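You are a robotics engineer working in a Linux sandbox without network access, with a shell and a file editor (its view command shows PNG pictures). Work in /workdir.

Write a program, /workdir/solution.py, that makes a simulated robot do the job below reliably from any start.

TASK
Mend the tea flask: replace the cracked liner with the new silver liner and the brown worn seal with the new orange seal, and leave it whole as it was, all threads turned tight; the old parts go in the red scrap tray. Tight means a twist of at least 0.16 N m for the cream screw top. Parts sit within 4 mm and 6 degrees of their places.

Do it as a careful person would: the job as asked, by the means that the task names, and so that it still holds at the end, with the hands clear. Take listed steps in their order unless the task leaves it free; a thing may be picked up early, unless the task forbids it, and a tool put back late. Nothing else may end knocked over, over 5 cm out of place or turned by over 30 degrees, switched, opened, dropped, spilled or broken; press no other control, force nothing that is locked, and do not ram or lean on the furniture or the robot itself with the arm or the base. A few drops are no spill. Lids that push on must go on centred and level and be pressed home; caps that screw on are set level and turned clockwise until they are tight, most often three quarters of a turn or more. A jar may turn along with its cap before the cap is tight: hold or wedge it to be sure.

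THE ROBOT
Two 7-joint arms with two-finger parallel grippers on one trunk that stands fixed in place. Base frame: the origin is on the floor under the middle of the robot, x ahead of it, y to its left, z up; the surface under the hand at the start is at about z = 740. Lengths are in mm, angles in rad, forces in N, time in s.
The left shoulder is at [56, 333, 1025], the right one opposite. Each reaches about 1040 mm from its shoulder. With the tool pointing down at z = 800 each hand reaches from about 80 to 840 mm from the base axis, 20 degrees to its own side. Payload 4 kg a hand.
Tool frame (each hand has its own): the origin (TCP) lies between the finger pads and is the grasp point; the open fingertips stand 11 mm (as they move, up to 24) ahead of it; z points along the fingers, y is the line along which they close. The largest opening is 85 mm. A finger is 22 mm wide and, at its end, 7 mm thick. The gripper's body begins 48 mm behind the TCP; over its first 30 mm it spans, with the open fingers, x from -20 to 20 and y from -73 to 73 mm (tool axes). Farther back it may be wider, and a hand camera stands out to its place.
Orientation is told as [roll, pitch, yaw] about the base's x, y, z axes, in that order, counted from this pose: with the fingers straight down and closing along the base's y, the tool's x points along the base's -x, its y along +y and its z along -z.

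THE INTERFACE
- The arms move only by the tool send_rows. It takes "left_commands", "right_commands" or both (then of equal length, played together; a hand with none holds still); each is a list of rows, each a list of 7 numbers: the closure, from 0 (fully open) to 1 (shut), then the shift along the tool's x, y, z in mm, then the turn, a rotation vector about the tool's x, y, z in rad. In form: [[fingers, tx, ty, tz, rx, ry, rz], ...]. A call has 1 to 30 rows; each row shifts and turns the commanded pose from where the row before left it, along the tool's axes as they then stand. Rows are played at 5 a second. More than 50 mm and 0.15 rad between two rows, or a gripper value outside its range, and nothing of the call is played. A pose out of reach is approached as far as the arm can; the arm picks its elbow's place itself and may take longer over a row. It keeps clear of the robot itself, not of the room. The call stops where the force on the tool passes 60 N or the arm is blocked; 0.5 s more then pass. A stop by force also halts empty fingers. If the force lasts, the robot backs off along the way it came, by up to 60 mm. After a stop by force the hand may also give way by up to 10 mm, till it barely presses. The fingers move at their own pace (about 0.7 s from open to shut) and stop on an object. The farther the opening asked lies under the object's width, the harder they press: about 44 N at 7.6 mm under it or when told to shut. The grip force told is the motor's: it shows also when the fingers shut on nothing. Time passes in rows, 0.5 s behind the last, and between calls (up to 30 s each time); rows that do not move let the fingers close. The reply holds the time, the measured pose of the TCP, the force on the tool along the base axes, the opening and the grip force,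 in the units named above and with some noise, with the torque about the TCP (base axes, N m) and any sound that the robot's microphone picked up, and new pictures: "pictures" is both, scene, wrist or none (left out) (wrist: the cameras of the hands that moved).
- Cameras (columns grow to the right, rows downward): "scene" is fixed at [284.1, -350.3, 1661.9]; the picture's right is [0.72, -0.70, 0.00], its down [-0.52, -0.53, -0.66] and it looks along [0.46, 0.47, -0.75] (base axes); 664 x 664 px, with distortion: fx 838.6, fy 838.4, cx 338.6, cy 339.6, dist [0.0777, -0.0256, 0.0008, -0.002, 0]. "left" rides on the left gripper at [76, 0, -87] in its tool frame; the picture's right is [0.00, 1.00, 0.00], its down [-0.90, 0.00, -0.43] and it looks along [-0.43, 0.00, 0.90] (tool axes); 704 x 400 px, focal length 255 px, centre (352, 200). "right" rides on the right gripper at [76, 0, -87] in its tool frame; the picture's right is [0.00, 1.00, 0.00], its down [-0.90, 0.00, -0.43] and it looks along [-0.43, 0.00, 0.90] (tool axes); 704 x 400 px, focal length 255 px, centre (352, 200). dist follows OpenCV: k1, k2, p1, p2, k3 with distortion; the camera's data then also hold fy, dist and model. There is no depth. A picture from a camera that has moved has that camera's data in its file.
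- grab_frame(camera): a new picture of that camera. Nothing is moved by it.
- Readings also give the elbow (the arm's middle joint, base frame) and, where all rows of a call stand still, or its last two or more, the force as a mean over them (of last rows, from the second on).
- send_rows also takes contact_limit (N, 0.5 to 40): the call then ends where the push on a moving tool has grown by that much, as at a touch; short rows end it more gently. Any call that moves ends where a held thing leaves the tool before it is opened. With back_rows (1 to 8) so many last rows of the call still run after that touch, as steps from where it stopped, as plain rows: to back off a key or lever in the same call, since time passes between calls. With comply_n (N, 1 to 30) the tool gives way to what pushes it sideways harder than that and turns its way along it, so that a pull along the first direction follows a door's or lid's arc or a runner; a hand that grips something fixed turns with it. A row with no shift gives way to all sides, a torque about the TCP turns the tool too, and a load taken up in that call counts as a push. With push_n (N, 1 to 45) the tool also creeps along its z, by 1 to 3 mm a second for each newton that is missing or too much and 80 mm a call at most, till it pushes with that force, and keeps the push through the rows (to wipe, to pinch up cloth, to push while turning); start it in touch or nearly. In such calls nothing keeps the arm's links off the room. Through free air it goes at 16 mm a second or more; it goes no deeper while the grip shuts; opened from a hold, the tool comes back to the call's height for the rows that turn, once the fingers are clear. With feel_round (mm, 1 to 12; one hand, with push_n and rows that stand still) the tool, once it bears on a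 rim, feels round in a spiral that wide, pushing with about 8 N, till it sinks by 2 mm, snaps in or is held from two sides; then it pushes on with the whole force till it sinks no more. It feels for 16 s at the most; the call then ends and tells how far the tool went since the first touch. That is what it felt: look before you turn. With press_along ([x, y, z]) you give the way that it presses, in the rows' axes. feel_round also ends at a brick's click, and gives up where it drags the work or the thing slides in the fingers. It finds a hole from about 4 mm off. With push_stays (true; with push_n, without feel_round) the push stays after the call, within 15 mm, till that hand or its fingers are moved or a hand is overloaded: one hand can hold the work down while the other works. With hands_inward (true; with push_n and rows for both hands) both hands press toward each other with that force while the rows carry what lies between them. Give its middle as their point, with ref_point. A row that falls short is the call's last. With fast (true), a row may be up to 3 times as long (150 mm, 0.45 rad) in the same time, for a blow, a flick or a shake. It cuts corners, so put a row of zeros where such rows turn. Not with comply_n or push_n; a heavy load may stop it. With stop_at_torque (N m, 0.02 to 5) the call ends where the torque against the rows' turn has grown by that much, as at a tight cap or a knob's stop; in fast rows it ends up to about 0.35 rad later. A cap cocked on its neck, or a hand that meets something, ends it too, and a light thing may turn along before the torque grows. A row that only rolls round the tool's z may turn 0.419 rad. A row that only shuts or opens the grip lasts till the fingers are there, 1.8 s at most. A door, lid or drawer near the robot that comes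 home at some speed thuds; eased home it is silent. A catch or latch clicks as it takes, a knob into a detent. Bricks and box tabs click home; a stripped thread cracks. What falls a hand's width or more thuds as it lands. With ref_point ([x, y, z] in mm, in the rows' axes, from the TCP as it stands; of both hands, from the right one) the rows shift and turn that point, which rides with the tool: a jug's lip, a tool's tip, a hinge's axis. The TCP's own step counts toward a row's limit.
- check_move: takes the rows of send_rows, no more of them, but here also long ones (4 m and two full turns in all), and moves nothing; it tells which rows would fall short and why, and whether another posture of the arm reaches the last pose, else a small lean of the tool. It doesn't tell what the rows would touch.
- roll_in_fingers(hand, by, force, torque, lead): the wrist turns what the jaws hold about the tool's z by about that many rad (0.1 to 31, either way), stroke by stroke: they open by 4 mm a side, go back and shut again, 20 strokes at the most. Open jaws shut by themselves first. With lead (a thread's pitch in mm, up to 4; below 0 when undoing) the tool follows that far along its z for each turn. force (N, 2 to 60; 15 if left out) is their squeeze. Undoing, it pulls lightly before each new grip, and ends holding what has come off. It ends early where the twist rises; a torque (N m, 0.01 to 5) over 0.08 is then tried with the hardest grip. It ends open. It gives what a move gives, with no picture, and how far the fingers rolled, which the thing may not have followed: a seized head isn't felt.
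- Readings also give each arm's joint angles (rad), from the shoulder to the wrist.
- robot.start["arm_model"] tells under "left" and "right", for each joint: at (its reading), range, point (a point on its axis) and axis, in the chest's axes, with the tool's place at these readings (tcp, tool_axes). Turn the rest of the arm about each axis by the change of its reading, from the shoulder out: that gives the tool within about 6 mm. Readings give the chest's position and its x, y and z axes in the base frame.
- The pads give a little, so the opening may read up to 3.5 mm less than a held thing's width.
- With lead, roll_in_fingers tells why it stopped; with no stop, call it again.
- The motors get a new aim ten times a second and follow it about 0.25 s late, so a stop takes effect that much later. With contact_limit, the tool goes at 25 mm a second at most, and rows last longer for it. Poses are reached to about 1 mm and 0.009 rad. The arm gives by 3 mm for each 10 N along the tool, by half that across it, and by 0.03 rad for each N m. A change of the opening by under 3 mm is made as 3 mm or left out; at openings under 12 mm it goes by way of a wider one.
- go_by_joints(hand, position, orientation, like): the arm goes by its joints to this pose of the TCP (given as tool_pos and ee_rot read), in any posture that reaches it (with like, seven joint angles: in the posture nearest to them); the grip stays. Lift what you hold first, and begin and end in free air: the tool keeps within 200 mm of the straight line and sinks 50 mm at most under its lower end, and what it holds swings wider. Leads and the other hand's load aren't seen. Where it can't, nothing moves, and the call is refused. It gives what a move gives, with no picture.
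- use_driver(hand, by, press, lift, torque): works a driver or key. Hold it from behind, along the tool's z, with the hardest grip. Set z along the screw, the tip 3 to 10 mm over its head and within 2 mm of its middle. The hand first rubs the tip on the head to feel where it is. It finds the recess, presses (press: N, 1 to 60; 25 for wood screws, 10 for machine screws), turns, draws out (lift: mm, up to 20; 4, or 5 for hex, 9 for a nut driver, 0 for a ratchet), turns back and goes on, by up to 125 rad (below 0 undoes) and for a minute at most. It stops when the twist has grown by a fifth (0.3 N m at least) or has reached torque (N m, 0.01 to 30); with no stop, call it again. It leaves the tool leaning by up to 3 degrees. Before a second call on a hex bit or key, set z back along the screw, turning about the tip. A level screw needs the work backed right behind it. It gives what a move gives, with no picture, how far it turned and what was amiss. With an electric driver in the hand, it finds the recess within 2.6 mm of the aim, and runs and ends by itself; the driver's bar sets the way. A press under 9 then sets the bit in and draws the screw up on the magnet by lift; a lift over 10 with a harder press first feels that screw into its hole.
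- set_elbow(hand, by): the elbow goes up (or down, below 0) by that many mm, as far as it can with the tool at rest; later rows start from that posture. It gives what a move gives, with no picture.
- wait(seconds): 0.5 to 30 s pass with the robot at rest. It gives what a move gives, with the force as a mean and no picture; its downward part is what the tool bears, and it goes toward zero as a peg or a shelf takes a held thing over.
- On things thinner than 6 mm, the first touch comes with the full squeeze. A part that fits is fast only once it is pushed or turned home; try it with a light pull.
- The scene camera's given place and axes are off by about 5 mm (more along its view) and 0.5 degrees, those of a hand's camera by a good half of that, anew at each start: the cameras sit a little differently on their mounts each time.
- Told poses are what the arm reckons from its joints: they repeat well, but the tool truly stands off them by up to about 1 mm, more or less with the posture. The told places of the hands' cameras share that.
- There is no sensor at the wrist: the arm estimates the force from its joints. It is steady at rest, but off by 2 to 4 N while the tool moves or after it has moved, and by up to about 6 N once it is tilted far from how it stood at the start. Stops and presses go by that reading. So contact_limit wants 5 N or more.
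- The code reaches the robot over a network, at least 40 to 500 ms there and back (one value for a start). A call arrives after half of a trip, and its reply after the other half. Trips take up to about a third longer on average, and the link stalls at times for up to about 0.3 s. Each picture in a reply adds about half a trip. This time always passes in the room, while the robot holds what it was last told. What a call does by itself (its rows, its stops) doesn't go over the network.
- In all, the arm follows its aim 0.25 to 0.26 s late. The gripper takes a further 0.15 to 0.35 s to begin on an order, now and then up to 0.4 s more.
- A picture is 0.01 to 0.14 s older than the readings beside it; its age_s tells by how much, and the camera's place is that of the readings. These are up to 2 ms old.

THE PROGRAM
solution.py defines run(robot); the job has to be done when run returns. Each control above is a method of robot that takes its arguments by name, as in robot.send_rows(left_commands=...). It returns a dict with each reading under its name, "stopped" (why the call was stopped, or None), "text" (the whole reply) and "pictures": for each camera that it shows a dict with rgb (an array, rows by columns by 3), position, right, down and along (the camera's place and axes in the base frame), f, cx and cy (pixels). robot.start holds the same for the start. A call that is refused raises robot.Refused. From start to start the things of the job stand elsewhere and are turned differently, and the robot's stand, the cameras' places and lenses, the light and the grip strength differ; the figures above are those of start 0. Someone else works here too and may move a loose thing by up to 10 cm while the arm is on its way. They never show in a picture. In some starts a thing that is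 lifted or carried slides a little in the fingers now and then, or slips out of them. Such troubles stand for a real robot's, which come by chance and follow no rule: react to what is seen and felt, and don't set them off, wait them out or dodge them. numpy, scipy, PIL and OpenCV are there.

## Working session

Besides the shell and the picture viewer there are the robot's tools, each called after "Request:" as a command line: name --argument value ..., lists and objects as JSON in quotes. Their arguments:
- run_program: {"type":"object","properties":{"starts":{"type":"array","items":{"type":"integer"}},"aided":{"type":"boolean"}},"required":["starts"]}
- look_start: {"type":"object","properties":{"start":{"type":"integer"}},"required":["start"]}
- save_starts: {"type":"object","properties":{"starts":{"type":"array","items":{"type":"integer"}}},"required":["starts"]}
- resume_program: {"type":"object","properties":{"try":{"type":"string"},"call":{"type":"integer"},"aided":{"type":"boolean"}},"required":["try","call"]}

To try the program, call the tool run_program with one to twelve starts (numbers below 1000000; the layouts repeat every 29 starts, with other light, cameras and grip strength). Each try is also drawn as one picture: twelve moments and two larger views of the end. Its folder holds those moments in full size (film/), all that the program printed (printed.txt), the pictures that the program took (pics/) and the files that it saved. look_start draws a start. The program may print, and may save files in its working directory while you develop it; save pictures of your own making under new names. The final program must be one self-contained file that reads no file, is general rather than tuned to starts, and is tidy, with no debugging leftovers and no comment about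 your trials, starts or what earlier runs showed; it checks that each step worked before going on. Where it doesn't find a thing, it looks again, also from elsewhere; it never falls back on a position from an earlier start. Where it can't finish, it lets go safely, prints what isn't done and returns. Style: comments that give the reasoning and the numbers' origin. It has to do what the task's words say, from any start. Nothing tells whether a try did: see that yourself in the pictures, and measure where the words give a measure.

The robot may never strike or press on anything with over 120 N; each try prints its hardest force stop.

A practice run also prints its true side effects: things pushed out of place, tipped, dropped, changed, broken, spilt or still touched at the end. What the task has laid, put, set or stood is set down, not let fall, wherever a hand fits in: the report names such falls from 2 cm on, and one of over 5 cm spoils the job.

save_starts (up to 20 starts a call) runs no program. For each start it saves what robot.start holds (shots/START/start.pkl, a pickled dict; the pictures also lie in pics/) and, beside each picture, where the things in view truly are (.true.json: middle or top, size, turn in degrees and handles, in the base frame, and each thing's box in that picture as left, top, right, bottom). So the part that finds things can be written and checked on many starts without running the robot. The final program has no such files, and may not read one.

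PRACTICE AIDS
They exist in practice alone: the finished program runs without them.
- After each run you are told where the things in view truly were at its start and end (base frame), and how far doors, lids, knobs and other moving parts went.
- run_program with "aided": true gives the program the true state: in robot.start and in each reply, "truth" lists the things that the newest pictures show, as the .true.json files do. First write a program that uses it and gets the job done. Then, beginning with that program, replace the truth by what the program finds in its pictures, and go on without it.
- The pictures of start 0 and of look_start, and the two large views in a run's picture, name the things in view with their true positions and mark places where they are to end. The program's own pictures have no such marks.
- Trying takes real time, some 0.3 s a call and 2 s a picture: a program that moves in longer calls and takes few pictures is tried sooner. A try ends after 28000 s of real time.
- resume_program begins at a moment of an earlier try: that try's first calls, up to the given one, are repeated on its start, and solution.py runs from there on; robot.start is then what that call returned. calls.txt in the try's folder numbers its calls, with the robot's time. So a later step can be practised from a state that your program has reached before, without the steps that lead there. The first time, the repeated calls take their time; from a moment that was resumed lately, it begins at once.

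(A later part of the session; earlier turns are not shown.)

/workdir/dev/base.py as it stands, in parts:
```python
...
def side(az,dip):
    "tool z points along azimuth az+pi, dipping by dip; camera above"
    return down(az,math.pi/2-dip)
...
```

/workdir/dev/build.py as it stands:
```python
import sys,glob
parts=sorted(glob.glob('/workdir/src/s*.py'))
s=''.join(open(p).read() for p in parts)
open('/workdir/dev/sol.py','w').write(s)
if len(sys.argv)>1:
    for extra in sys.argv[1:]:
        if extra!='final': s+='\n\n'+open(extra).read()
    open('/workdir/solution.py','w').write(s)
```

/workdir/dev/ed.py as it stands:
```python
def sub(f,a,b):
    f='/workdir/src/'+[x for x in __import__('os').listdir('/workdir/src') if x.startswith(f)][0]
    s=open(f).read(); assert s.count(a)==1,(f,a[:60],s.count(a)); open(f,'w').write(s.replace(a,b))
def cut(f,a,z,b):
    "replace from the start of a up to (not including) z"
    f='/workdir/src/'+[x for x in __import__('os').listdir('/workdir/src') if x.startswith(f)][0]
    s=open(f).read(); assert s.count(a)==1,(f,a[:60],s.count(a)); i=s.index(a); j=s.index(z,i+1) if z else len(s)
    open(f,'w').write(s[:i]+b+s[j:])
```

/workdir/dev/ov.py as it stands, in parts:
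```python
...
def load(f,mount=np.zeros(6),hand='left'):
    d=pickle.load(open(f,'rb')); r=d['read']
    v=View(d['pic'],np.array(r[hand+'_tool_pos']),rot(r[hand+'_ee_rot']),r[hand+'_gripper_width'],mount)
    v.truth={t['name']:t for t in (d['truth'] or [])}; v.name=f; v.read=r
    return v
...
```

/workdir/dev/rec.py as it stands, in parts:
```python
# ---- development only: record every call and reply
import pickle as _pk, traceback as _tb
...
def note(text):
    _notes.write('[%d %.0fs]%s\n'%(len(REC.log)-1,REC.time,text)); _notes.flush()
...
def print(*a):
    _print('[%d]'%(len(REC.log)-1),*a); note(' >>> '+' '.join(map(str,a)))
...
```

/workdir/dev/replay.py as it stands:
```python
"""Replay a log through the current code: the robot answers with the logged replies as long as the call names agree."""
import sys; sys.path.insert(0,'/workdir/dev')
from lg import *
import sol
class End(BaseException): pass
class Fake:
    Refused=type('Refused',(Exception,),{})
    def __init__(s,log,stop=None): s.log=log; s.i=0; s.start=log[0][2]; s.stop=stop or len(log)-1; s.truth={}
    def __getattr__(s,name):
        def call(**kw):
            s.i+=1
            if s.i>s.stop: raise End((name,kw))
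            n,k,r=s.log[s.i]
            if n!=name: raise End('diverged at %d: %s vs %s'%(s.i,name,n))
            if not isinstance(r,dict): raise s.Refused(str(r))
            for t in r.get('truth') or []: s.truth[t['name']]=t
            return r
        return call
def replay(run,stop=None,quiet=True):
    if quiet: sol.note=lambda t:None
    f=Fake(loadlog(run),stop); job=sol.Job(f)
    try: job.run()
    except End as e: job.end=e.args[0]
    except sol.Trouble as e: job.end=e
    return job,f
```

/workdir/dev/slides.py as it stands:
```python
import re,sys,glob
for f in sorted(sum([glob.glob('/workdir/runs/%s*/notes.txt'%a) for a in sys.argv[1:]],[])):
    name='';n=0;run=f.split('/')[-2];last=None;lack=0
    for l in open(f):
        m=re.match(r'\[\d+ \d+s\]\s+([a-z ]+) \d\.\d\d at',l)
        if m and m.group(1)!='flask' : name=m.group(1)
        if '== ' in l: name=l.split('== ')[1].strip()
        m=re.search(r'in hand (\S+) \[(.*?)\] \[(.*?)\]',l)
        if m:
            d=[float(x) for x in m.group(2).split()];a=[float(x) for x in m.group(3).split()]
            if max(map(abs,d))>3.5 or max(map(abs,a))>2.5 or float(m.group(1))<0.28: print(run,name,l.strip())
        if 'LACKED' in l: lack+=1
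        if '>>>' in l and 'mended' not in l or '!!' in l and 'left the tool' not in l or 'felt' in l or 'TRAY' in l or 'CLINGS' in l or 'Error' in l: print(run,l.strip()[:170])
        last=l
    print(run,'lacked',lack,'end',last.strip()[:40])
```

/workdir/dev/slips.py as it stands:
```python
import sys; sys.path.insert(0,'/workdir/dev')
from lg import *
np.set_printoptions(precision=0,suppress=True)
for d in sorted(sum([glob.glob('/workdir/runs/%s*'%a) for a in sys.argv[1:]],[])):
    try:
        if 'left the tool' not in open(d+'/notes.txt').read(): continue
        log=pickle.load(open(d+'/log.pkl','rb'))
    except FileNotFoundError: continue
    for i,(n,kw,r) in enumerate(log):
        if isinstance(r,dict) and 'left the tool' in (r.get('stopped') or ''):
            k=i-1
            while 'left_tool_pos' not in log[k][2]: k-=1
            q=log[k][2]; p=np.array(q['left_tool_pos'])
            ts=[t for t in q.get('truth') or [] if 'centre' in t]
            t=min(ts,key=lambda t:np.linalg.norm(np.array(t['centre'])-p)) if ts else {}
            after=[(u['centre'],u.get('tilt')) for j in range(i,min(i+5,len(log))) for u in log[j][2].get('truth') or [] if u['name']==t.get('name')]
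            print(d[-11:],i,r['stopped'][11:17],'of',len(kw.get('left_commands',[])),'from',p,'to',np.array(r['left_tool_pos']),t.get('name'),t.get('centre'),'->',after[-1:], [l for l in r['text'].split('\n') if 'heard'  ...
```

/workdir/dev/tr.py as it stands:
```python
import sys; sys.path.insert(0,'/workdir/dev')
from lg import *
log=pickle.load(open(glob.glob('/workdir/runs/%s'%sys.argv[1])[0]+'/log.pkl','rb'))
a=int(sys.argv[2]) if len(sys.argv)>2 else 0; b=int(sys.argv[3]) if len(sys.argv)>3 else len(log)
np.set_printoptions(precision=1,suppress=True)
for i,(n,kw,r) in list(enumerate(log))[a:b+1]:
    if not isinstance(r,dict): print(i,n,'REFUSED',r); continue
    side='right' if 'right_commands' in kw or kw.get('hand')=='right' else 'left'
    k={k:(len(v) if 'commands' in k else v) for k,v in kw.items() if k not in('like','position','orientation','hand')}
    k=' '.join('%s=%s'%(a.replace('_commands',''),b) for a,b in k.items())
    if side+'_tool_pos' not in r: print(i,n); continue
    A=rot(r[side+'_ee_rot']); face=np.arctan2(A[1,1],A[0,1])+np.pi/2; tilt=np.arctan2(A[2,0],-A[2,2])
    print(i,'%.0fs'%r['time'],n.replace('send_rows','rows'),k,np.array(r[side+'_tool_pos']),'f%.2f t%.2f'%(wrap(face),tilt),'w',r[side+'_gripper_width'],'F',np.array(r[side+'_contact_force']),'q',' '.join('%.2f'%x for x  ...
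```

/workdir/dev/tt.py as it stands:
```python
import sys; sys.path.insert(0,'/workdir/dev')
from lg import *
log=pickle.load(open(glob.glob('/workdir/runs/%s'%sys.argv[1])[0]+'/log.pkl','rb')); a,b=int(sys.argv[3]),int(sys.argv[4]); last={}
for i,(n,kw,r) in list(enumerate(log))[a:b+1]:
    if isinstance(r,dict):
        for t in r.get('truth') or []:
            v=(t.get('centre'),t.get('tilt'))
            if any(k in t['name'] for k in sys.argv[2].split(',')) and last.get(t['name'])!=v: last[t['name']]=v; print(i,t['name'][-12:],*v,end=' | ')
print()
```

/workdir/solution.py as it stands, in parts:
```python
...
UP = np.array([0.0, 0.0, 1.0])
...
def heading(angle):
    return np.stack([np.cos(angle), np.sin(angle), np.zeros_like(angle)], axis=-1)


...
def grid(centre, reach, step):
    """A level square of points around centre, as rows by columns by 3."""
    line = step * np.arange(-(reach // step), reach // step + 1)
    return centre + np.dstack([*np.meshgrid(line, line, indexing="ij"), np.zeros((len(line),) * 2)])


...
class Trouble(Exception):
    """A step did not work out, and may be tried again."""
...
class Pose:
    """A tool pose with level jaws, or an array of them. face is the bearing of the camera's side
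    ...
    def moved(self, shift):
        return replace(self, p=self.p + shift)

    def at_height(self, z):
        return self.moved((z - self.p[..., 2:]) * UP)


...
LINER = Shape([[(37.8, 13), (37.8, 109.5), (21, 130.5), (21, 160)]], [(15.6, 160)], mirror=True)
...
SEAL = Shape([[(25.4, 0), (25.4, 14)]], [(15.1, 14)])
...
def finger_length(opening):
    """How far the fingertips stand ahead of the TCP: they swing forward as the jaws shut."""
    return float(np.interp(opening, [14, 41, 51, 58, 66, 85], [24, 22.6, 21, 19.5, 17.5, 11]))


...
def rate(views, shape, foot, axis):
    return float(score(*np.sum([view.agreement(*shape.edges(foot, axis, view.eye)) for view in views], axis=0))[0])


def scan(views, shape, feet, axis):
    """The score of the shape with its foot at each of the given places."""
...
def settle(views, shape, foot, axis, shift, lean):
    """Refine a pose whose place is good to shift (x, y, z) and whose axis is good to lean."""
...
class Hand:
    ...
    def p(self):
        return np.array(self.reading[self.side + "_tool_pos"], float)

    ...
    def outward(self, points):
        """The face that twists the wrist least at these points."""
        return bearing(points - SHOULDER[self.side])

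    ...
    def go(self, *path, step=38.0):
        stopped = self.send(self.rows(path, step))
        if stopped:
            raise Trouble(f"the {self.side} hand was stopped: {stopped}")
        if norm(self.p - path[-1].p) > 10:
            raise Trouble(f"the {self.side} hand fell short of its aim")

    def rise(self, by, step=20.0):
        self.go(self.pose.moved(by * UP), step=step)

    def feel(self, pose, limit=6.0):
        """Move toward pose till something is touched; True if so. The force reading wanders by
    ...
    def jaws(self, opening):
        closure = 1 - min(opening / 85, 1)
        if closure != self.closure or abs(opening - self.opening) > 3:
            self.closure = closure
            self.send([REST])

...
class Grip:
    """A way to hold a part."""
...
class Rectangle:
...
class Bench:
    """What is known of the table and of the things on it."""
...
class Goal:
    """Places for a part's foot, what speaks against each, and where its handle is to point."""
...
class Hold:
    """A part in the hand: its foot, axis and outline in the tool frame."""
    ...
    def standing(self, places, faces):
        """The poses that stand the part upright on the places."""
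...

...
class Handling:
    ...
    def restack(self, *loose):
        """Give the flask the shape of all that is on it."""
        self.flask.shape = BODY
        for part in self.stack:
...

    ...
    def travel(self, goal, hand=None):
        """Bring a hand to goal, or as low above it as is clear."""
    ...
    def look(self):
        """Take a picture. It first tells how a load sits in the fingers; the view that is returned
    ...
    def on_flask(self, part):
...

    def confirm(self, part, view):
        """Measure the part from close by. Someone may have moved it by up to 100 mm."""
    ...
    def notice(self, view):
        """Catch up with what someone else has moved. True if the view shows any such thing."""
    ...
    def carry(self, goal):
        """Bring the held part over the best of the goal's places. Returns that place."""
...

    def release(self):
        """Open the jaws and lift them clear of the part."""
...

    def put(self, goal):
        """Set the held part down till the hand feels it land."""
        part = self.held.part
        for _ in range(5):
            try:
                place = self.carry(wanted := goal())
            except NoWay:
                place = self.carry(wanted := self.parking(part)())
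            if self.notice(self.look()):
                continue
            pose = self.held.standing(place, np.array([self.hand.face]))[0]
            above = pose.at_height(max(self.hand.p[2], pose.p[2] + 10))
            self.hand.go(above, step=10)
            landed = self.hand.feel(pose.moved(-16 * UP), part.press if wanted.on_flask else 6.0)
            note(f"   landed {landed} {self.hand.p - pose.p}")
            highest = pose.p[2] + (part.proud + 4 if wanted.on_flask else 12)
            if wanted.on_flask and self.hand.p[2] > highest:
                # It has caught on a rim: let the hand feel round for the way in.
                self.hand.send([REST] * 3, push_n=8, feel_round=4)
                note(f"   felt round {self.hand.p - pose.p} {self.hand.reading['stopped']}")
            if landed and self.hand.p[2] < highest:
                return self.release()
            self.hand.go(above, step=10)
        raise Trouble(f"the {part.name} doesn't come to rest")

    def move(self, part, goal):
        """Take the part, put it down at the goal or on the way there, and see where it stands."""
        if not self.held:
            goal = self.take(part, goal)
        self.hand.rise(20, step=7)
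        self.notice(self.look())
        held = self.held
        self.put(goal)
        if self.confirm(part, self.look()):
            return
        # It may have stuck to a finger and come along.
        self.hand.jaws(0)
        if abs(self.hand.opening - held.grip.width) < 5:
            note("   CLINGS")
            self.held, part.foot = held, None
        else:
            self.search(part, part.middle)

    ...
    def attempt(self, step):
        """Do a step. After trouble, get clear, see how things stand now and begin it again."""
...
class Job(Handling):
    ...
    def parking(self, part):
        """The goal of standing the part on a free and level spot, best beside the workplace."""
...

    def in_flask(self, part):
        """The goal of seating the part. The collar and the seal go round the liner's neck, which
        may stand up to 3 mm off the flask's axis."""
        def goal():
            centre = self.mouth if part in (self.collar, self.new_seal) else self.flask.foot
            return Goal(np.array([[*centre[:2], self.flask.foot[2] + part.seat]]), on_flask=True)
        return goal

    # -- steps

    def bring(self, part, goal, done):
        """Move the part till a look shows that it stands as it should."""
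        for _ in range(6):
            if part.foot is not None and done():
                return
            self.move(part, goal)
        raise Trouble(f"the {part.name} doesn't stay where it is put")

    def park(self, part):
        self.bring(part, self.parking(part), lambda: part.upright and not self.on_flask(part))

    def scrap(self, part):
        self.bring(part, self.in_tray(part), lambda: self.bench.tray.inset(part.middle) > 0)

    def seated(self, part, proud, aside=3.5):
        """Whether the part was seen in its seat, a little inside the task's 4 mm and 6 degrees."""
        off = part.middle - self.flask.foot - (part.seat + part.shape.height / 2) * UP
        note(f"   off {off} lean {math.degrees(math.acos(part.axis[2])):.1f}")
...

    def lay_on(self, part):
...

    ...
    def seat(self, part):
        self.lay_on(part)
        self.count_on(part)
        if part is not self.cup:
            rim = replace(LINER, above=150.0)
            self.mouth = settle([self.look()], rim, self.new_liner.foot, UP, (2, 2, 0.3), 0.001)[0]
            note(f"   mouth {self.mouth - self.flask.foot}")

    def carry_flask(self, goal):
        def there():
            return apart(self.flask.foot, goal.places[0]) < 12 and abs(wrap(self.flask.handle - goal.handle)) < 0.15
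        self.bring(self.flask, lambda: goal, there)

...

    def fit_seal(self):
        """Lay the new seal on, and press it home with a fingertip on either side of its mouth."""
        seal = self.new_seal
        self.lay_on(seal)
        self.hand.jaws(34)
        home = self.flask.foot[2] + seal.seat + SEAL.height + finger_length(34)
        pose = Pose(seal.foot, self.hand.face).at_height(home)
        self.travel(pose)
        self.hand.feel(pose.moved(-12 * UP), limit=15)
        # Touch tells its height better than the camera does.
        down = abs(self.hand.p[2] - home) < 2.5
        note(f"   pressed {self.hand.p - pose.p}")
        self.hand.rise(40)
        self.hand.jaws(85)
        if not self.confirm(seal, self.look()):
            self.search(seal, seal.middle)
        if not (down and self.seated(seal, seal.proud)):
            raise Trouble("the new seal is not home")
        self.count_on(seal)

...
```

```bash
cd /workdir; cat > /tmp/e.py <<'E'
import sys,re; sys.path.insert(0,'/workdir/dev')
from ed import *
cut('s5','''    def put(self, goal):''','''    def move(self''','''    def put(self, goal):
        """Set the held part down till the hand feels it land."""
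        part = self.held.part
        # If it catches on a rim, it is lifted and aimed anew, and then tried 2 mm to each side.
        for aside in [0, 0, *(2 * heading(np.arange(4) * math.pi / 2))]:
            try:
                place = self.carry(wanted := goal())
            except NoWay:
                place = self.carry(wanted := self.parking(part)())
            if self.notice(self.look()):
                continue
            pose = self.held.standing(place + aside, np.array([self.hand.face]))[0]
            above = pose.at_height(max(self.hand.p[2], pose.p[2] + 10))
            self.hand.go(above, step=10)
            landed = self.hand.feel(pose.moved(-16 * UP), part.press if wanted.on_flask else 6.0)
            note(f"   landed {landed} {self.hand.p - pose.p}")
            if landed and self.hand.p[2] - pose.p[2] < (part.proud + 3.5 if wanted.on_flask else 12):
                return self.release()
            self.hand.go(above, step=10)
        raise Trouble(f"the {part.name} doesn't come to rest")

''')
cut('s6','''    def in_flask(self''','''    # -- steps''','''    def in_flask(self, part):
        """The goal of seating the part. The collar and the seal go round the liner's neck, which
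        may stand up to 3 mm off the flask's axis."""
        def goal():
            centre = self.flask.foot
            if self.held:
                view = self.peek()
                self.confirm(self.flask, view)
                centre = self.find_mouth(view) if part in (self.collar, self.new_seal) else self.flask.foot
            return Goal(np.array([[*centre[:2], self.flask.foot[2] + part.seat]]), on_flask=True)
        return goal

    def peek(self):
        """A view of the flask from straight above, with the load held back beside it."""
        face = self.hand.outward(self.flask.foot)
        beside = self.flask.foot + self.flask.shape.height * UP - (self.held.part.shape.radius + 30) * heading(face)
        self.travel(self.held.standing(beside, np.array([face]))[0])
        return self.look()

    def find_mouth(self, view):
        rim = replace(LINER, above=150.0)
        feet = grid(self.flask.foot + self.new_liner.seat * UP, 8, 1).reshape(-1, 3)
        self.mouth = settle([view], rim, feet[scan([view], rim, feet, UP).argmax()], UP, (2, 2, 0.3), 0.001)[0]
        note(f"   mouth {self.mouth - self.flask.foot} {rate([view], rim, self.mouth, UP):.2f}")
        return self.mouth

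''')
cut('s6','''        if part is not self.cup:
            rim''','''    def carry_flask''','\n')
sub('s6','''    def fit_seal(self):''','''    def centre_seal(self):
        """Push a seal that lies askew on the liner to the middle of its mouth, from two directions."""
        opening = 2 * SEAL.radius + 1
        height = self.flask.foot[2] + self.new_seal.seat + 3 + finger_length(opening)
        for turn in (-math.pi / 4, math.pi / 4):
            pose = Pose(self.mouth, self.hand.outward(self.mouth) + turn).at_height(height)
            self.hand.jaws(85)
            self.travel(pose)
            self.hand.feel(pose)
            self.hand.jaws(opening)
            self.hand.jaws(85)
            self.hand.rise(30)

    def fit_seal(self):''')
sub('s6','''        self.lay_on(seal)
        self.hand.jaws(34)
        home = self.flask.foot[2] + seal.seat + SEAL.height + finger_length(34)
        pose = Pose(seal.foot, self.hand.face).at_height(home)
''','''        self.bring(seal, self.in_flask(seal), lambda: self.on_flask(seal))
        if not self.seated(seal, seal.proud):
            self.centre_seal()
        self.hand.jaws(34)
        home = self.flask.foot[2] + seal.seat + SEAL.height + finger_length(34)
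        pose = Pose(self.mouth, self.hand.face).at_height(home)
''')
E
cp -r src /tmp/src_036; python3 /tmp/e.py
cat > /tmp/st.py <<'E'
# pickle the job's state at a call of a run, using that run's own program
import sys,pickle,types,importlib.util; sys.path.insert(0,'/workdir/dev')
run,call=sys.argv[1],int(sys.argv[2])
src=open('/workdir/runs/%s/solution.py'%run).read().split('# ---- development only')[0]
import replay as R, sol
exec(compile(src,'sol','exec'),sol.__dict__)
job,f=R.replay(run,call)
print(job.end if isinstance(job.end,str) else job.end[0],f.i)
names=[k for k,v in job.__dict__.items() if isinstance(v,sol.Part)]
nm=lambda p:[k for k in names if getattr(job,k) is p][0]
R_=lambda r:(r.centre,r.yaw,r.size)
G=lambda g:g and (g.places,g.costs,g.handle)
st=dict(parts={k:(getattr(job,k).foot,getattr(job,k).axis,getattr(job,k).handle) for k in names},stack=[nm(p) for p in job.stack],things=[nm(p) for p in job.bench.things],
  board=R_(job.bench.board),tray=R_(job.bench.tray),near=job.bench.near,left=job.bench.left,mount=job.hand.mount,faces=(job.hand.face,job.helper.face),
  closures=(job.hand.closure,job.helper.closure),home=G(job.home),workplace=G(job.workplace),mouth=job.mouth,reserved=job.reserved,held=job.held and (nm(job.held.part),job.held.grip.__dict__,job.held.foot,job.held.axis,job.held.outline,job.held.handle))
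pickle.dump(st,open('/workdir/dev/state.pkl','wb'))
E
cp /tmp/st.py dev/state.py; python3 dev/build.py; python3 dev/state.py 036_start27 184
cat > dev/restore.py <<'E'
def restore(robot):
    import pickle
    st=pickle.load(open('/workdir/dev/state.pkl','rb'))
    s=dict(robot.wait(seconds=0.5)); s['pictures']={'left':None}; robot.start=s
    job=Job(robot); g=lambda k:getattr(job,k)
    for k,(f,a,h) in st['parts'].items(): g(k).foot,g(k).axis,g(k).handle=f,a,h
    job.stack=[g(k) for k in st['stack']]; job.restack()
    b=job.bench=Bench.__new__(Bench); b.board,b.tray=Rectangle(*st['board']),Rectangle(*st['tray']); b.near,b.left=st['near'],st['left']; b.things=[g(k) for k in st['things']]
    job.hand.mount=st['mount']; job.hand.face,job.helper.face=st['faces']; job.hand.closure,job.helper.closure=st['closures']
    job.home=st['home'] and Goal(*st['home']); job.workplace=st['workplace'] and Goal(*st['workplace']); job.mouth=st['mouth']; job.reserved=st['reserved']
    if st['held']: h=st['held']; job.held=job.as_taken=Hold(g(h[0]),Grip(**h[1]),*h[2:])
    np.set_printoptions(precision=1, suppress=True)
    return job
E
cat > dev/t_a.py <<'E'
def run(robot):
    job=restore(robot)
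    job.attempt(job.fit_seal)
    print(robot.truth['new orange seal'],robot.truth['new silver liner'])
E
python3 dev/build.py dev/restore.py dev/t_a.py dev/rec.py
```

```text
send_rows 185
```

Request:
resume_program --try "036_start27" --call 184 --aided true

```text
start 27: the program ran to its end; ended at 469 s after 38 calls; force stops 0; side effects: fl jacket is still touched; picture: runs/037_start27/film.png
truly, at the start (base frame, mm): teal tea flask middle [663.0, 265.0, 811.0], turned -64.0 degrees; new silver liner middle [677.0, 586.0, 829.0], turned -152.0 degrees; new orange seal middle [562.0, 452.0, 756.0], turned 4.0 degrees; teal flask cup middle [652.0, 287.0, 947.0], turned -64.0 degrees; cream screw top middle [652.0, 287.0, 903.0], turned -64.0 degrees; scrap top [719.0, -51.0, 753.0], turned -88.0 degrees
truly, at the end (base frame, mm): teal tea flask middle [480.0, 58.0, 802.0], turned -90.0 degrees; new silver liner middle [481.0, 81.0, 826.0], turned 158.0 degrees; black collar middle [481.0, 82.0, 879.0], turned -92.0 degrees; new orange seal middle [481.0, 80.0, 903.0], turned -43.0 degrees; teal flask cup middle [481.0, 276.0, 763.0], turned -84.0 degrees; cream screw top middle [432.0, 526.0, 782.0], turned 148.0 degrees; black stopper middle [432.0, 526.0, 822.0], turned 148.0 degrees; cracked liner middle [665.0, -33.0, 833.0], turned -90.0 degrees; brown worn seal middle [756.0, -31.0, 760.0], turned -86.0 degrees; scrap top [720.0, -51.0, 753.0], turned -88.0 degrees; red scrap tray middle [720.0, -51.0, 764.0], turned -88.0 degrees; grey painted board middle [706.0, 254.0, 744.0], turned -88.0 degrees
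[19] Trying again: the new seal is not home
[38] {'name': 'new orange seal', 'centre': [481.0, 80.0, 903.0], 'size': [51.0, 51.0, 14.0], 'yaw': -43.0, 'tilt': 0, 'foot_top_z': [896.0, 910.0]} {'name': 'new silver liner', 'centre': [481.0, 81.0, 826.0], 'size': [76.0, 76.0, 160.0], 'yaw': 158.0, 'tilt': 0, 'foot_top_z': [746.0, 906.0]}
```

```bash
cd /workdir; cat runs/037_start27/notes.txt | cut -c1-110 | head -14; python3 dev/tt.py 037_start27 orange 0 38; python3 dev/tr.py 037_start27 2 16 | sed 's/ q .*[0-9] / /' | cut -c1-100
```

```text
[1 409s]   off [ 3.4 -6.1  6.9] lean 8.4
[16 434s]   pressed [0.7 0.8 8.9]
[19 437s]   flask 0.64 at [480.8  81.7 739.6] [0. 0. 1.]
[19 437s]   new seal 0.85 at [482.2  81.  901.3] [ 0.  -0.2  1. ]
[19 437s] >>> Trying again: the new seal is not home
[21 440s]   off [ 1.6 -1.9  5.6] lean 9.7
[35 466s]   pressed [ 0.4 -0.1  0.4]
[38 469s]   flask 0.62 at [480.8  81.7 739.7] [-0.  0.  1.]
[38 469s]   new seal 0.86 at [482.6  80.5 897.7] [-0. -0.  1.]
[38 469s]   off [ 1.6 -1.3  2. ] lean 2.0
[38 469s] >>> {'name': 'new orange seal', 'centre': [481.0, 80.0, 903.0], 'size': [51.0, 51.0, 14.0], 'yaw': -
0  orange seal [482.0, 77.0, 908.0] 16 | 10  orange seal [481.0, 80.0, 911.0] 26 | 11  orange seal [482.0, 77.0, 908.0] 16 | 15  orange seal [482.0, 79.0, 907.0] 13 | 16  orange seal [481.0, 80.0, 906.0] 11 | 17  orange seal [481.0, 80.0, 907.0] 11 | 24  orange seal [481.0, 80.0, 906.0] 9 | 25  orange seal [481.0, 80.0, 903.0] 0 | 34  orange seal [482.0, 80.0, 903.0] 0 | 35  orange seal [481.0, 80.0, 903.0] 0 | 
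2 410s rows left=1 [474.3  61.1 969.4] f-0.51 t-0.01 w 85.2 F [ 0.6 -1.5 -0.3] 
3 413s rows left=10 [483.2  80.5 942.7] f-1.32 t0.00 w 85.2 F [-0.1 -0.1 -0.3] 
4 415s rows left=6 contact_limit=6.0 [481.5  80.2 919.1] f-1.32 t0.00 w 85.2 F [ 0.5 -0.1 -0.9] 
5 416s rows left=1 [481.4  80.1 919.3] f-1.32 t0.00 w 52.4 F [-0.1  0.6  0.4] 
6 417s rows left=1 [481.4  80.1 919.4] f-1.32 t0.00 w 85.2 F [-0.1  0.6  0.2] 
7 418s rows left=3 [480.8  80.1 949.3] f-1.32 t-0.00 w 85.2 F [0.  0.  0.8] 
8 422s rows left=17 [482.4  79.7 945.4] f0.25 t-0.00 w 85.2 F [-1.9  0.2  1. ] 
9 424s rows left=7 contact_limit=6.0 [482.4  80.5 919.3] f0.26 t0.01 w 85.2 F [0.4 0.6 0.9] 
10 426s rows left=1 [482.4  80.4 919.4] f0.25 t0.01 w 52.4 F [0.6 0.4 1.1] 
11 427s rows left=1 [482.4  80.4 919.4] f0.25 t0.01 w 85.2 F [0.5 0.7 1.1] 
12 428s rows left=3 [482.4  81.  949.9] f0.26 t0.01 w 85.2 F [-1.   0.1  0.4] 
13 430s rows left=1 [482.4  80.9 949.7] f0.25 t0.01 w 34.3 F [-0.9  0.   0.3] 
14 431s rows left=4 [482.3  79.6 956.8] f0.25 t-0.00 w 34.3 F [0.  2.1 0.8] 
15 433s rows left=9 contact_limit=15 [483.   80.6 942. ] f0.26 t-0.00 w 34.9 F [-2.4  1.4  3.2] (lef
16 434s rows left=10 contact_limit=6.0 [482.7  81.1 941.4] f0.26 t-0.00 w 34.3 F [-0.9 -0.4  2.4] (l
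```

```bash
cd /workdir; sed -i 's/opening = 2 \* SEAL.radius + 1/opening = 2 * SEAL.radius - 1/' src/s6_job.py; python3 dev/build.py dev/rec.py
```

```text
(no output)
```

Request:
run_program --starts '[27,28,29,33,34,37,38,40]' --aided true

```text
start 27: the program ran to its end; ended at 572 s after 255 calls; force stops 0; side effects: none; picture: runs/038_start27/film.png
truly, at the start (base frame, mm): teal tea flask middle [663.0, 265.0, 811.0], turned -64.0 degrees; new silver liner middle [677.0, 586.0, 829.0], turned -152.0 degrees; new orange seal middle [562.0, 452.0, 756.0], turned 4.0 degrees; teal flask cup middle [652.0, 287.0, 947.0], turned -64.0 degrees; cream screw top middle [652.0, 287.0, 903.0], turned -64.0 degrees; scrap top [719.0, -51.0, 753.0], turned -88.0 degrees
truly, at the end (base frame, mm): teal tea flask middle [659.0, 265.0, 811.0], turned -74.0 degrees; teal flask cup middle [654.0, 288.0, 947.0], turned -63.0 degrees; cream screw top middle [653.0, 288.0, 903.0], turned 104.0 degrees; cracked liner middle [665.0, -33.0, 833.0], turned -90.0 degrees; brown worn seal middle [756.0, -31.0, 760.0], turned -84.0 degrees; scrap top [720.0, -51.0, 753.0], turned -88.0 degrees; grey painted board middle [706.0, 254.0, 744.0], turned -88.0 degrees; flask leaflet middle [931.0, 544.0, 873.0], turned -88.0 degrees
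[253] The flask is mended.

start 28: the program ran to its end; ended at 702 s after 318 calls; force stops 0; side effects: none; picture: runs/038_start28/film.png
truly, at the start (base frame, mm): teal tea flask middle [711.0, 105.0, 811.0], turned -66.0 degrees; new silver liner middle [752.0, 313.0, 829.0], turned -67.0 degrees; new orange seal middle [657.0, 468.0, 756.0], turned 82.0 degrees; teal flask cup middle [702.0, 127.0, 947.0], turned -66.0 degrees; cream screw top middle [702.0, 127.0, 903.0], turned -66.0 degrees; scrap top [693.0, -89.0, 753.0], turned -93.0 degrees; red scrap tray middle [693.0, -89.0, 764.0], turned -93.0 degrees
truly, at the end (base frame, mm): teal tea flask middle [713.0, 105.0, 811.0], turned -66.0 degrees; teal flask cup middle [704.0, 127.0, 947.0], turned -66.0 degrees; cream screw top middle [703.0, 127.0, 903.0], turned 115.0 degrees; cracked liner middle [641.0, -70.0, 833.0], turned -94.0 degrees; brown worn seal middle [731.0, -92.0, 760.0], turned -95.0 degrees; scrap top [694.0, -90.0, 753.0], turned -93.0 degrees; grey painted board middle [711.0, 215.0, 744.0], turned -93.0 degrees; red scrap tray middle [694.0, -90.0, 764.0], turned -93.0 degrees
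[316] The flask is mended.

start 29: the program ran to its end; ended at 651 s after 258 calls; force stops 0; side effects: none; picture: runs/038_start29/film.png
truly, at the start (base frame, mm): teal tea flask middle [668.0, 236.0, 811.0], turned -89.0 degrees; new silver liner middle [636.0, 442.0, 829.0], turned 170.0 degrees; new orange seal middle [703.0, 546.0, 756.0], turned -133.0 degrees; teal flask cup middle [668.0, 260.0, 947.0], turned -89.0 degrees; cream screw top middle [667.0, 260.0, 903.0], turned -89.0 degrees; scrap top [699.0, -73.0, 753.0], turned -92.0 degrees
truly, at the end (base frame, mm): teal tea flask middle [668.0, 236.0, 811.0], turned -88.0 degrees; teal flask cup middle [667.0, 261.0, 947.0], turned -107.0 degrees; cream screw top middle [667.0, 261.0, 903.0], turned 93.0 degrees; cracked liner middle [645.0, -55.0, 833.0], turned -93.0 degrees; brown worn seal middle [737.0, -59.0, 760.0], turned -89.0 degrees; scrap top [700.0, -73.0, 753.0], turned -92.0 degrees; grey painted board middle [712.0, 232.0, 744.0], turned -92.0 degrees; flask leaflet middle [960.0, 501.0, 873.0], turned -92.0 degrees
[256] The flask is mended.

start 33: the program ran to its end; ended at 630 s after 260 calls; force stops 0; side effects: none; picture: runs/038_start33/film.png
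truly, at the start (base frame, mm): teal tea flask middle [647.0, 18.0, 811.0], turned -42.0 degrees; new silver liner middle [647.0, 314.0, 829.0], turned -143.0 degrees; new orange seal middle [677.0, 183.0, 756.0], turned -41.0 degrees; teal flask cup middle [629.0, 34.0, 947.0], turned -42.0 degrees; cream screw top middle [629.0, 34.0, 903.0], turned -42.0 degrees; scrap top [654.0, -193.0, 753.0], turned -90.0 degrees
truly, at the end (base frame, mm): teal tea flask middle [647.0, 19.0, 811.0], turned -42.0 degrees; teal flask cup middle [629.0, 35.0, 947.0], turned -53.0 degrees; cream screw top middle [629.0, 36.0, 903.0], turned 138.0 degrees; cracked liner middle [600.0, -178.0, 833.0], turned -98.0 degrees; brown worn seal middle [691.0, -176.0, 760.0], turned -135.0 degrees; scrap top [655.0, -194.0, 753.0], turned -90.0 degrees; grey painted board middle [652.0, 112.0, 744.0], turned -90.0 degrees; red scrap tray middle [655.0, -194.0, 764.0], turned -90.0 degrees
[258] The flask is mended.

start 34: the program ran to its end; ended at 558 s after 239 calls; force stops 0; side effects: none; picture: runs/038_start34/film.png
truly, at the start (base frame, mm): teal tea flask middle [682.0, 256.0, 811.0], turned -65.0 degrees; new silver liner middle [757.0, 465.0, 829.0], turned -121.0 degrees; new orange seal middle [643.0, 478.0, 756.0], turned -73.0 degrees; teal flask cup middle [672.0, 278.0, 947.0], turned -65.0 degrees; cream screw top middle [672.0, 278.0, 903.0], turned -65.0 degrees; scrap top [691.0, 35.0, 753.0], turned -124.0 degrees
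truly, at the end (base frame, mm): teal tea flask middle [682.0, 256.0, 811.0], turned -66.0 degrees; teal flask cup middle [673.0, 277.0, 947.0], turned -64.0 degrees; cream screw top middle [672.0, 278.0, 903.0], turned 114.0 degrees; cracked liner middle [635.0, 50.0, 833.0], turned -83.0 degrees; brown worn seal middle [715.0, 39.0, 760.0], turned -168.0 degrees; scrap top [693.0, 34.0, 753.0], turned -124.0 degrees; grey painted board middle [721.0, 144.0, 744.0], turned -90.0 degrees; red scrap tray middle [693.0, 34.0, 764.0], turned -124.0 degrees; flask leaflet middle [958.0, 423.0, 873.0], turned -90.0 degrees
[237] The flask is mended.

start 37: the program ran to its end; ended at 529 s after 242 calls; force stops 0; side effects: none; picture: runs/038_start37/film.png
truly, at the start (base frame, mm): teal tea flask middle [600.0, 168.0, 811.0], turned -113.0 degrees; new silver liner middle [592.0, 629.0, 829.0], turned -81.0 degrees; new orange seal middle [644.0, 500.0, 756.0], turned 96.0 degrees; teal flask cup middle [609.0, 190.0, 947.0], turned -113.0 degrees; cream screw top middle [609.0, 190.0, 903.0], turned -113.0 degrees; scrap top [613.0, -69.0, 753.0], turned -94.0 degrees; red scrap tray middle [613.0, -69.0, 764.0], turned -94.0 degrees
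truly, at the end (base frame, mm): teal tea flask middle [600.0, 167.0, 811.0], turned -111.0 degrees; teal flask cup middle [611.0, 189.0, 947.0], turned -114.0 degrees; cream screw top middle [609.0, 189.0, 903.0], turned 68.0 degrees; cracked liner middle [561.0, -48.0, 833.0], turned -90.0 degrees; brown worn seal middle [655.0, -56.0, 760.0], turned -151.0 degrees; scrap top [613.0, -69.0, 753.0], turned -94.0 degrees; grey painted board middle [636.0, 235.0, 744.0], turned -94.0 degrees; red scrap tray middle [613.0, -69.0, 764.0], turned -94.0 degrees
[240] The flask is mended.

start 38: the program ran to its end; ended at 18 s after 18 calls; force stops 0; side effects: none; picture: runs/038_start38/film.png
truly, at the start (base frame, mm): teal tea flask middle [593.0, 406.0, 811.0], turned -125.0 degrees; new silver liner middle [396.0, 596.0, 778.0], turned -88.0 degrees; new orange seal middle [631.0, 597.0, 756.0], turned -102.0 degrees; teal flask cup middle [607.0, 426.0, 947.0], turned -125.0 degrees; cream screw top middle [607.0, 426.0, 903.0], turned -125.0 degrees; scrap top [671.0, 193.0, 753.0], turned 78.0 degrees
truly, at the end (base frame, mm): teal tea flask middle [593.0, 406.0, 811.0], turned -125.0 degrees; new silver liner middle [396.0, 596.0, 778.0], turned -88.0 degrees; new orange seal middle [631.0, 597.0, 756.0], turned -102.0 degrees; teal flask cup middle [607.0, 426.0, 947.0], turned -125.0 degrees; cream screw top middle [607.0, 426.0, 903.0], turned -125.0 degrees; scrap top [671.0, 193.0, 753.0], turned 78.0 degrees; grey painted board middle [668.0, 302.0, 744.0], turned -88.0 degrees
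[1] Trying again: the right hand fell short of its aim
[4] Trying again: the right hand fell short of its aim
[7] Trying again: the right hand fell short of its aim
[10] Trying again: the right hand fell short of its aim
[13] Trying again: the right hand fell short of its aim
[16] Giving up: the right hand fell short of its aim. Not done: find the things, find room to work, stand the new liner up, take the cup off, get hold of the flask, take the screw top off, scrap the worn seal, take the collar off, scrap the cracked liner, put the new liner in, put the collar back, fit the new seal, screw the top on tight, let the flask go, stand the flask back, put the cup on.

start 40: the program ran to its end; ended at 664 s after 291 calls; force stops 0; side effects: none; picture: runs/038_start40/film.png
truly, at the start (base frame, mm): teal tea flask middle [662.0, 163.0, 811.0], turned -71.0 degrees; new silver liner middle [625.0, 360.0, 829.0], turned -14.0 degrees; new orange seal middle [533.0, 344.0, 756.0], turned -107.0 degrees; teal flask cup middle [655.0, 186.0, 947.0], turned -71.0 degrees; cream screw top middle [655.0, 186.0, 903.0], turned -71.0 degrees; scrap top [717.0, -226.0, 753.0], turned -85.0 degrees
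truly, at the end (base frame, mm): teal tea flask middle [663.0, 162.0, 811.0], turned -73.0 degrees; teal flask cup middle [655.0, 187.0, 947.0], turned -71.0 degrees; cream screw top middle [655.0, 185.0, 903.0], turned 109.0 degrees; cracked liner middle [660.0, -217.0, 833.0], turned -85.0 degrees; brown worn seal middle [750.0, -208.0, 760.0], turned -136.0 degrees; scrap top [717.0, -226.0, 753.0], turned -85.0 degrees; grey painted board middle [692.0, 78.0, 744.0], turned -85.0 degrees; flask leaflet middle [904.0, 377.0, 873.0], turned -85.0 degrees
[289] The flask is mended.
```

```bash
cd /workdir; python3 dev/slides.py 038; python3 dev/slips.py 038; sed -i 's/    mouth=f(re.findall.*/    blk=post.split("landed")[0]; mouth=f(re.findall(r"mouth \\[(.*?)\\]",blk)[-1])+f(re.findall(r"flask \\S+ at \\[(.*?)\\]",blk)[-1])/' dev/sealstat.py; python3 dev/sealstat.py 038
```

```text
038_start27 new liner [136 314s]   in hand 0.64 [ 7.5 -0.5 -5.5] [-7.2  0.2]
038_start27 new liner [138 320s]   in hand 0.46 [ 5.6 -0.1 -3.4] [-7.7 -0.1]
038_start27 new seal [172 381s]   in hand 0.70 [-1.1 -0.  -1.5] [4.2 0.1]
038_start27 new seal [176 388s]   in hand 0.75 [-1.1  0.  -1.5] [2.9 0.3]
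038_start27 lacked 0 end [253 570s] >>> The flask is mended.
038_start28 new liner [137 320s]   in hand 0.47 [7.3 0.1 0.4] [-8.9 -0.1]
038_start28 new liner [139 326s]   in hand 0.55 [ 8.2 -0.1 -5.7] [-7.  -0.1]
038_start28 new liner [141 328s]   in hand 0.52 [ 5.2  0.1 -3.3] [-7.2 -0. ]
038_start28 new liner [167 380s]   in hand 0.56 [ 1.8 -0.1 -1.4] [-3.4  0.2]
038_start28 new liner [182 406s]   in hand 0.64 [10.8 -0.2 -6.7] [-13.2  -0. ]
038_start28 new liner [199 435s]   in hand 0.61 [7.9 0.  0.8] [-12.1  -0.1]
038_start28 lacked 0 end [316 699s] >>> The flask is mended.
038_start29 cup [250 636s]   in hand 0.65 [ 3.2  0.2 -1.7] [-5.5  0. ]
038_start29 lacked 0 end [256 647s] >>> The flask is mended.
038_start33 lacked 0 end [258 626s] >>> The flask is mended.
038_start34 lacked 0 end [237 555s] >>> The flask is mended.
038_start37 cup [16 48s]   in hand 0.59 [ 2.8  0.3 -1.1] [-5.3  0. ]
038_start37 cup [18 52s]   in hand 0.65 [ 2.9 -0.1 -1.3] [-5.6  0. ]
038_start37 cup [232 515s]   in hand 0.57 [ 2.9  0.  -1.6] [-5.3 -0. ]
038_start37 lacked 0 end [240 526s] >>> The flask is mended.
038_start38 [1 3s]   !! right hand out of reach, approached as far as the arm can: row 11 (row 11: joint 7 at its end (1 is at the shoulder); short by 22.0 mm and 0.0 rad)
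038_start38 [1 3s] >>> Trying again: the right hand fell short of its aim
038_start38 [4 6s]   !! right hand out of reach, approached as far as the arm can: row 1 (row 1: joint 7 at its end (1 is at the shoulder); short by 28.0 mm and 0.0 rad)
038_start38 [4 6s] >>> Trying again: the right hand fell short of its aim
038_start38 [7 9s]   !! right hand out of reach, approached as far as the arm can: row 1 (row 1: joint 7 at its end (1 is at the shoulder); short by 28.0 mm and 0.0 rad)
038_start38 [7 9s] >>> Trying again: the right hand fell short of its aim
038_start38 [10 11s]   !! right hand out of reach, approached as far as the arm can: row 1 (row 1: joint 7 at its end (1 is at the shoulder); short by 29.0 mm and 0.0 rad)
038_start38 [10 11s] >>> Trying again: the right hand fell short of its aim
038_start38 [13 14s]   !! right hand out of reach, approached as far as the arm can: row 1 (row 1: joint 7 at its end (1 is at the shoulder); short by 28.0 mm and 0.0 rad)
038_start38 [13 14s] >>> Trying again: the right hand fell short of its aim
038_start38 [16 16s]   !! right hand out of reach, approached as far as the arm can: row 1 (row 1: joint 7 at its end (1 is at the shoulder); short by 28.0 mm and 0.0 rad)
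038_start38 [16 16s] >>> Giving up: the right hand fell short of its aim. Not done: find the things, find room to work, stand the new liner up, take the cup off, get hold of the flas
038_start38 lacked 0 end [16 16s] >>> Giving up: the right hand f
038_start40 [82 234s]   CLINGS
038_start40 cup [283 651s]   in hand 0.74 [ 2.7  0.1 -1.4] [-5.1  0. ]
038_start40 lacked 0 end [289 661s] >>> The flask is mended.
start27 seal-liner [-1.1  1.7] mouth err [ 2.3  0.9  0.1] seal-tcp [  0.4 -17.9] believed [ -0.3 -18.5] land 4.8
start28 seal-liner [ 1.4 -0.7] mouth err [-0.7 -0.   1. ] seal-tcp [ -0.3 -18.6] believed [ -0.6 -18.5] land 2.5
start29 seal-liner [ 1.6 -0. ] mouth err [ 0.8 -0.1  1.1] seal-tcp [ -0.1 -17.7] believed [  0.3 -18.5] land 4.8
start33 seal-liner [-1.   0.6] mouth err [-0.2  0.2  0.9] seal-tcp [ -0.4 -18.1] believed [  0.3 -18.4] land 0.8
start34 seal-liner [ 0.8 -0.4] mouth err [ 0.6  0.2  0.1] seal-tcp [  0.1 -18.9] believed [ -0.3 -18.1] land 0.5
start37 seal-liner [-0.1 -1.4] mouth err [ 1.5 -0.8  1.5] seal-tcp [ -0.6 -18.6] believed [  0.6 -18.2] land -0.4Traceback (most recent call last):
  File "/workdir/dev/sealstat.py", line 10, in <module>
    pre,post=txt.split('== fit the new seal',1)
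    ^^^^^^^^
ValueError: not enough values to unpack (expected 2, got 1)
```

```bash
cd /workdir; sed -n '/put the new liner/,/put the collar/p' runs/038_start28/notes.txt | cut -c1-100 | grep -v flask; python3 dev/tt.py 038_start28 silver 130 160;  python3 dev/tr.py 038_start28 131 146 | cut -c1-150 | sed 's/F \[.*\] q/q/'; ls shots | wc -l; cat > /tmp/t.py <<'E'
import sys; sys.path.insert(0,'/workdir/dev')
from lg import *
np.set_printoptions(precision=2,suppress=True,linewidth=150)
L=[];R=[]
for f in glob.glob('/workdir/shots/*/start.pkl'):
    s=pickle.load(open(f,'rb'))
    L.append(np.r_[s['left_tool_pos'],s['left_ee_rot'],s['left_joint angles']]);R.append(np.r_[s['right_tool_pos'],s['right_ee_rot'],s['right_joint angles']])
for A in L,R: print(np.min(A,0),np.max(A,0),sep='\n')
s=pickle.load(open('/workdir/runs/038_start38/log.pkl','rb'))
for i in (0,1): print(s[i][2]['right_tool_pos'],s[i][2]['right_ee_rot'],s[i][2]['right_joint angles'],s[i][2]['left_tool_pos'])
E
python3 /tmp/t.py
```

```text
[130 308s]== put the new liner in
[130 308s]   off [276.9 225.9   2.8] lean 0.2
[132 313s]   new liner 0.58 at [750.8 312.7 749. ] [0. 0. 1.]
[135 319s]   width 41.4
[137 320s]   in hand 0.47 [7.3 0.1 0.4] [-8.9 -0.1]
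[139 326s]   in hand 0.55 [ 8.2 -0.1 -5.7] [-7.  -0.1]
[141 328s]   in hand 0.52 [ 5.2  0.1 -3.3] [-7.2 -0. ]
[148 339s]   landed True [ -0.3   0.2 105.1]
[151 343s]   in hand 0.52 [ 1.3  0.1 -0.9] [-1.7  0.2]
[153 346s]   in hand 0.65 [ 1.4 -0.1 -1.6] [-1.2  0.1]
[156 356s]   landed True [-0.3 -0.1  4.2]
[159 362s]   in hand 0.59 [ 1.1  0.1 -1.2] [-1.9  0.1]
[161 364s]   in hand 0.66 [ 1.3 -0.  -1.5] [-1.5  0.1]
[164 374s]   landed True [-0.2  0.1  3.5]
[167 380s]   in hand 0.56 [ 1.8 -0.1 -1.4] [-3.4  0.2]
[169 383s]   in hand 0.62 [ 1.5  0.2 -1.5] [-2.5  0.2]
[172 393s]   landed True [-0.9 -0.1  3.4]
[175 396s]   new liner 0.59 at [482.5  84.  750.3] [-0. -0.  1.]
[175 396s]   off [ 3.3 -1.8  3.1] lean 0.0
[177 398s]   new liner 0.74 at [483.6  83.4 749.8] [ 0. -0.  1.]
[180 404s]   width 41.4
[182 406s]   in hand 0.64 [10.8 -0.2 -6.7] [-13.2  -0. ]
[184 409s]   in hand 0.57 [-0.1  0.   1.8] [-1.6  0.3]
[186 412s]   in hand 0.68 [-0.1  0.   1.2] [-1.4  0.2]
[189 422s]   landed True [-0.6 -0.   1.8]
[192 425s]   new liner 0.75 at [481.9  84.  748.6] [ 0. -0.  1.]
[192 425s]   off [ 3.7 -2.   1.6] lean 0.0
[194 427s]   new liner 0.74 at [481.7  84.2 748.6] [ 0. -0.  1.]
[197 434s]   width 41.4
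[199 435s]   in hand 0.61 [7.9 0.  0.8] [-12.1  -0.1]
[201 439s]   in hand 0.58 [-0.9 -0.3  0.8] [-0.9  0.3]
[203 441s]   in hand 0.68 [-0.8  0.2  0.9] [-0.7  0.2]
[206 452s]   landed True [0.1 0.3 1.2]
[209 455s]   new liner 0.74 at [479.9  85.8 747.6] [ 0. -0.  1.]
[209 455s]   off [ 2.4 -0.2  1.3] lean 0.0
[209 455s]== put the collar back
130 silver liner [752.0, 313.0, 829.0] 0 | 136 silver liner [751.0, 314.0, 849.0] 1 | 138 silver liner [421.0, 119.0, 970.0] 9 | 140 silver liner [480.0, 86.0, 964.0] 8 | 142 silver liner [481.0, 84.0, 964.0] 7 | 143 silver liner [480.0, 85.0, 936.0] 6 | 144 silver liner [479.0, 86.0, 931.0] 6 | 145 silver liner [480.0, 85.0, 932.0] 6 | 146 silver liner [478.0, 86.0, 928.0] 6 | 147 silver liner [479.0, 86.0, 927.0] 6 | 148 silver liner [480.0, 85.0, 927.0] 6 | 149 silver liner [480.0, 85.0, 964.0] 6 | 150 silver liner [423.0, 119.0, 967.0] 6 | 152 silver liner [482.0, 84.0, 970.0] 0 | 155 silver liner [482.0, 85.0, 829.0] 1 | 156 silver liner [481.0, 85.0, 829.0] 1 | 157 silver liner [481.0, 85.0, 970.0] 0 | 158 silver liner [425.0, 118.0, 969.0] 1 | 160 silver liner [482.0, 84.0, 970.0] 1 | 
131 313s rows left=17 [750.2 313.7 964.6] f-0.02 t0.20 w 68.4 q 0.10 0.85 0.19 0.84 -0.15 1.26 0.07 
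132 grab_frame
133 314s rows left=2 [751.5 312.7 941.5] f-0.03 t0.20 w 68.4 q 0.09 0.87 0.18 0.87 -0.15 1.22 0.08 
134 317s rows left=9 contact_limit=6.0 [751.  312.8 904.6] f-0.02 t0.20 w 68.4 q 0.09 0.89 0.17 0.96 -0.16 1.11 0.08 
135 319s rows left=1 [751.1 313.  905. ] f-0.02 t0.20 w 41.4 q 0.09 0.89 0.17 0.96 -0.16 1.11 0.08 
136 320s rows left=4 [751.  313.  925.2] f-0.02 t0.20 w 41.4 q 0.09 0.87 0.18 0.91 -0.15 1.17 0.07 
137 grab_frame
138 326s rows left=18 [ 410.   125.  1044.8] f-0.53 t0.36 w 41.4 q 0.50 0.01 -0.02 1.92 -0.00 0.85 0.01 
139 grab_frame
140 328s rows left=6 [ 470.9   90.6 1039.6] f-0.53 t0.34 w 41.4 q 0.50 0.19 -0.02 1.73 0.00 0.89 0.01 
141 grab_frame
142 330s rows left=2 [ 472.3   89.1 1039.6] f-0.53 t0.33 w 41.4 q 0.51 0.20 -0.02 1.71 0.01 0.91 -0.00 
143 333s rows left=30 contact_limit=6.0 [ 471.6   89.1 1011.5] f-0.53 t0.33 w 41.4 q 0.51 0.22 -0.03 1.78 0.01 0.82 -0.01 stopped i
144 334s rows left=30 contact_limit=6.0 [ 470.9   89.  1006.7] f-0.53 t0.32 w 41.4 q 0.51 0.23 -0.03 1.78 0.02 0.81 -0.01 stopped i
145 335s rows left=27 contact_limit=6.0 [ 472.    88.8 1007.5] f-0.53 t0.33 w 41.4 q 0.50 0.23 -0.03 1.78 0.01 0.81 -0.01 stopped i
146 337s rows left=30 contact_limit=6.0 [ 470.9   89.5 1003.1] f-0.53 t0.32 w 41.4 q 0.50 0.23 -0.03 1.80 0.01 0.79 -0.01 stopped i
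29
[ 298.7   108.9  1117.2    -0.     -0.     -0.     -1.39   -0.5    -1.7     1.23   -0.32    1.52   -3.01]
[ 475.6   585.9  1221.9     0.      0.      0.      1.94    0.44    1.61    1.56    0.5     1.86    2.95]
[ 341.9  -200.4  1094.6    -0.     -0.     -0.     -0.36    0.05   -0.95    0.71   -0.02    1.49    2.32]
[ 459.5    83.3  1224.4     0.      0.      0.      0.84    0.66    0.05    1.43    0.2     1.99    2.59]
[372.8, 50.0, 1222.9] [0.002, -0.002, 0.0] [0.892, 0.527, 0.038, 0.567, -0.023, 2.046, 2.272] [416.0, 470.0, 1133.9]
[379.3, -304.6, 1142.9] [0.002, -0.002, 0.0] [0.309, 0.007, 0.237, 1.543, -0.003, 1.592, 3.072] [415.9, 470.1, 1133.9]
```

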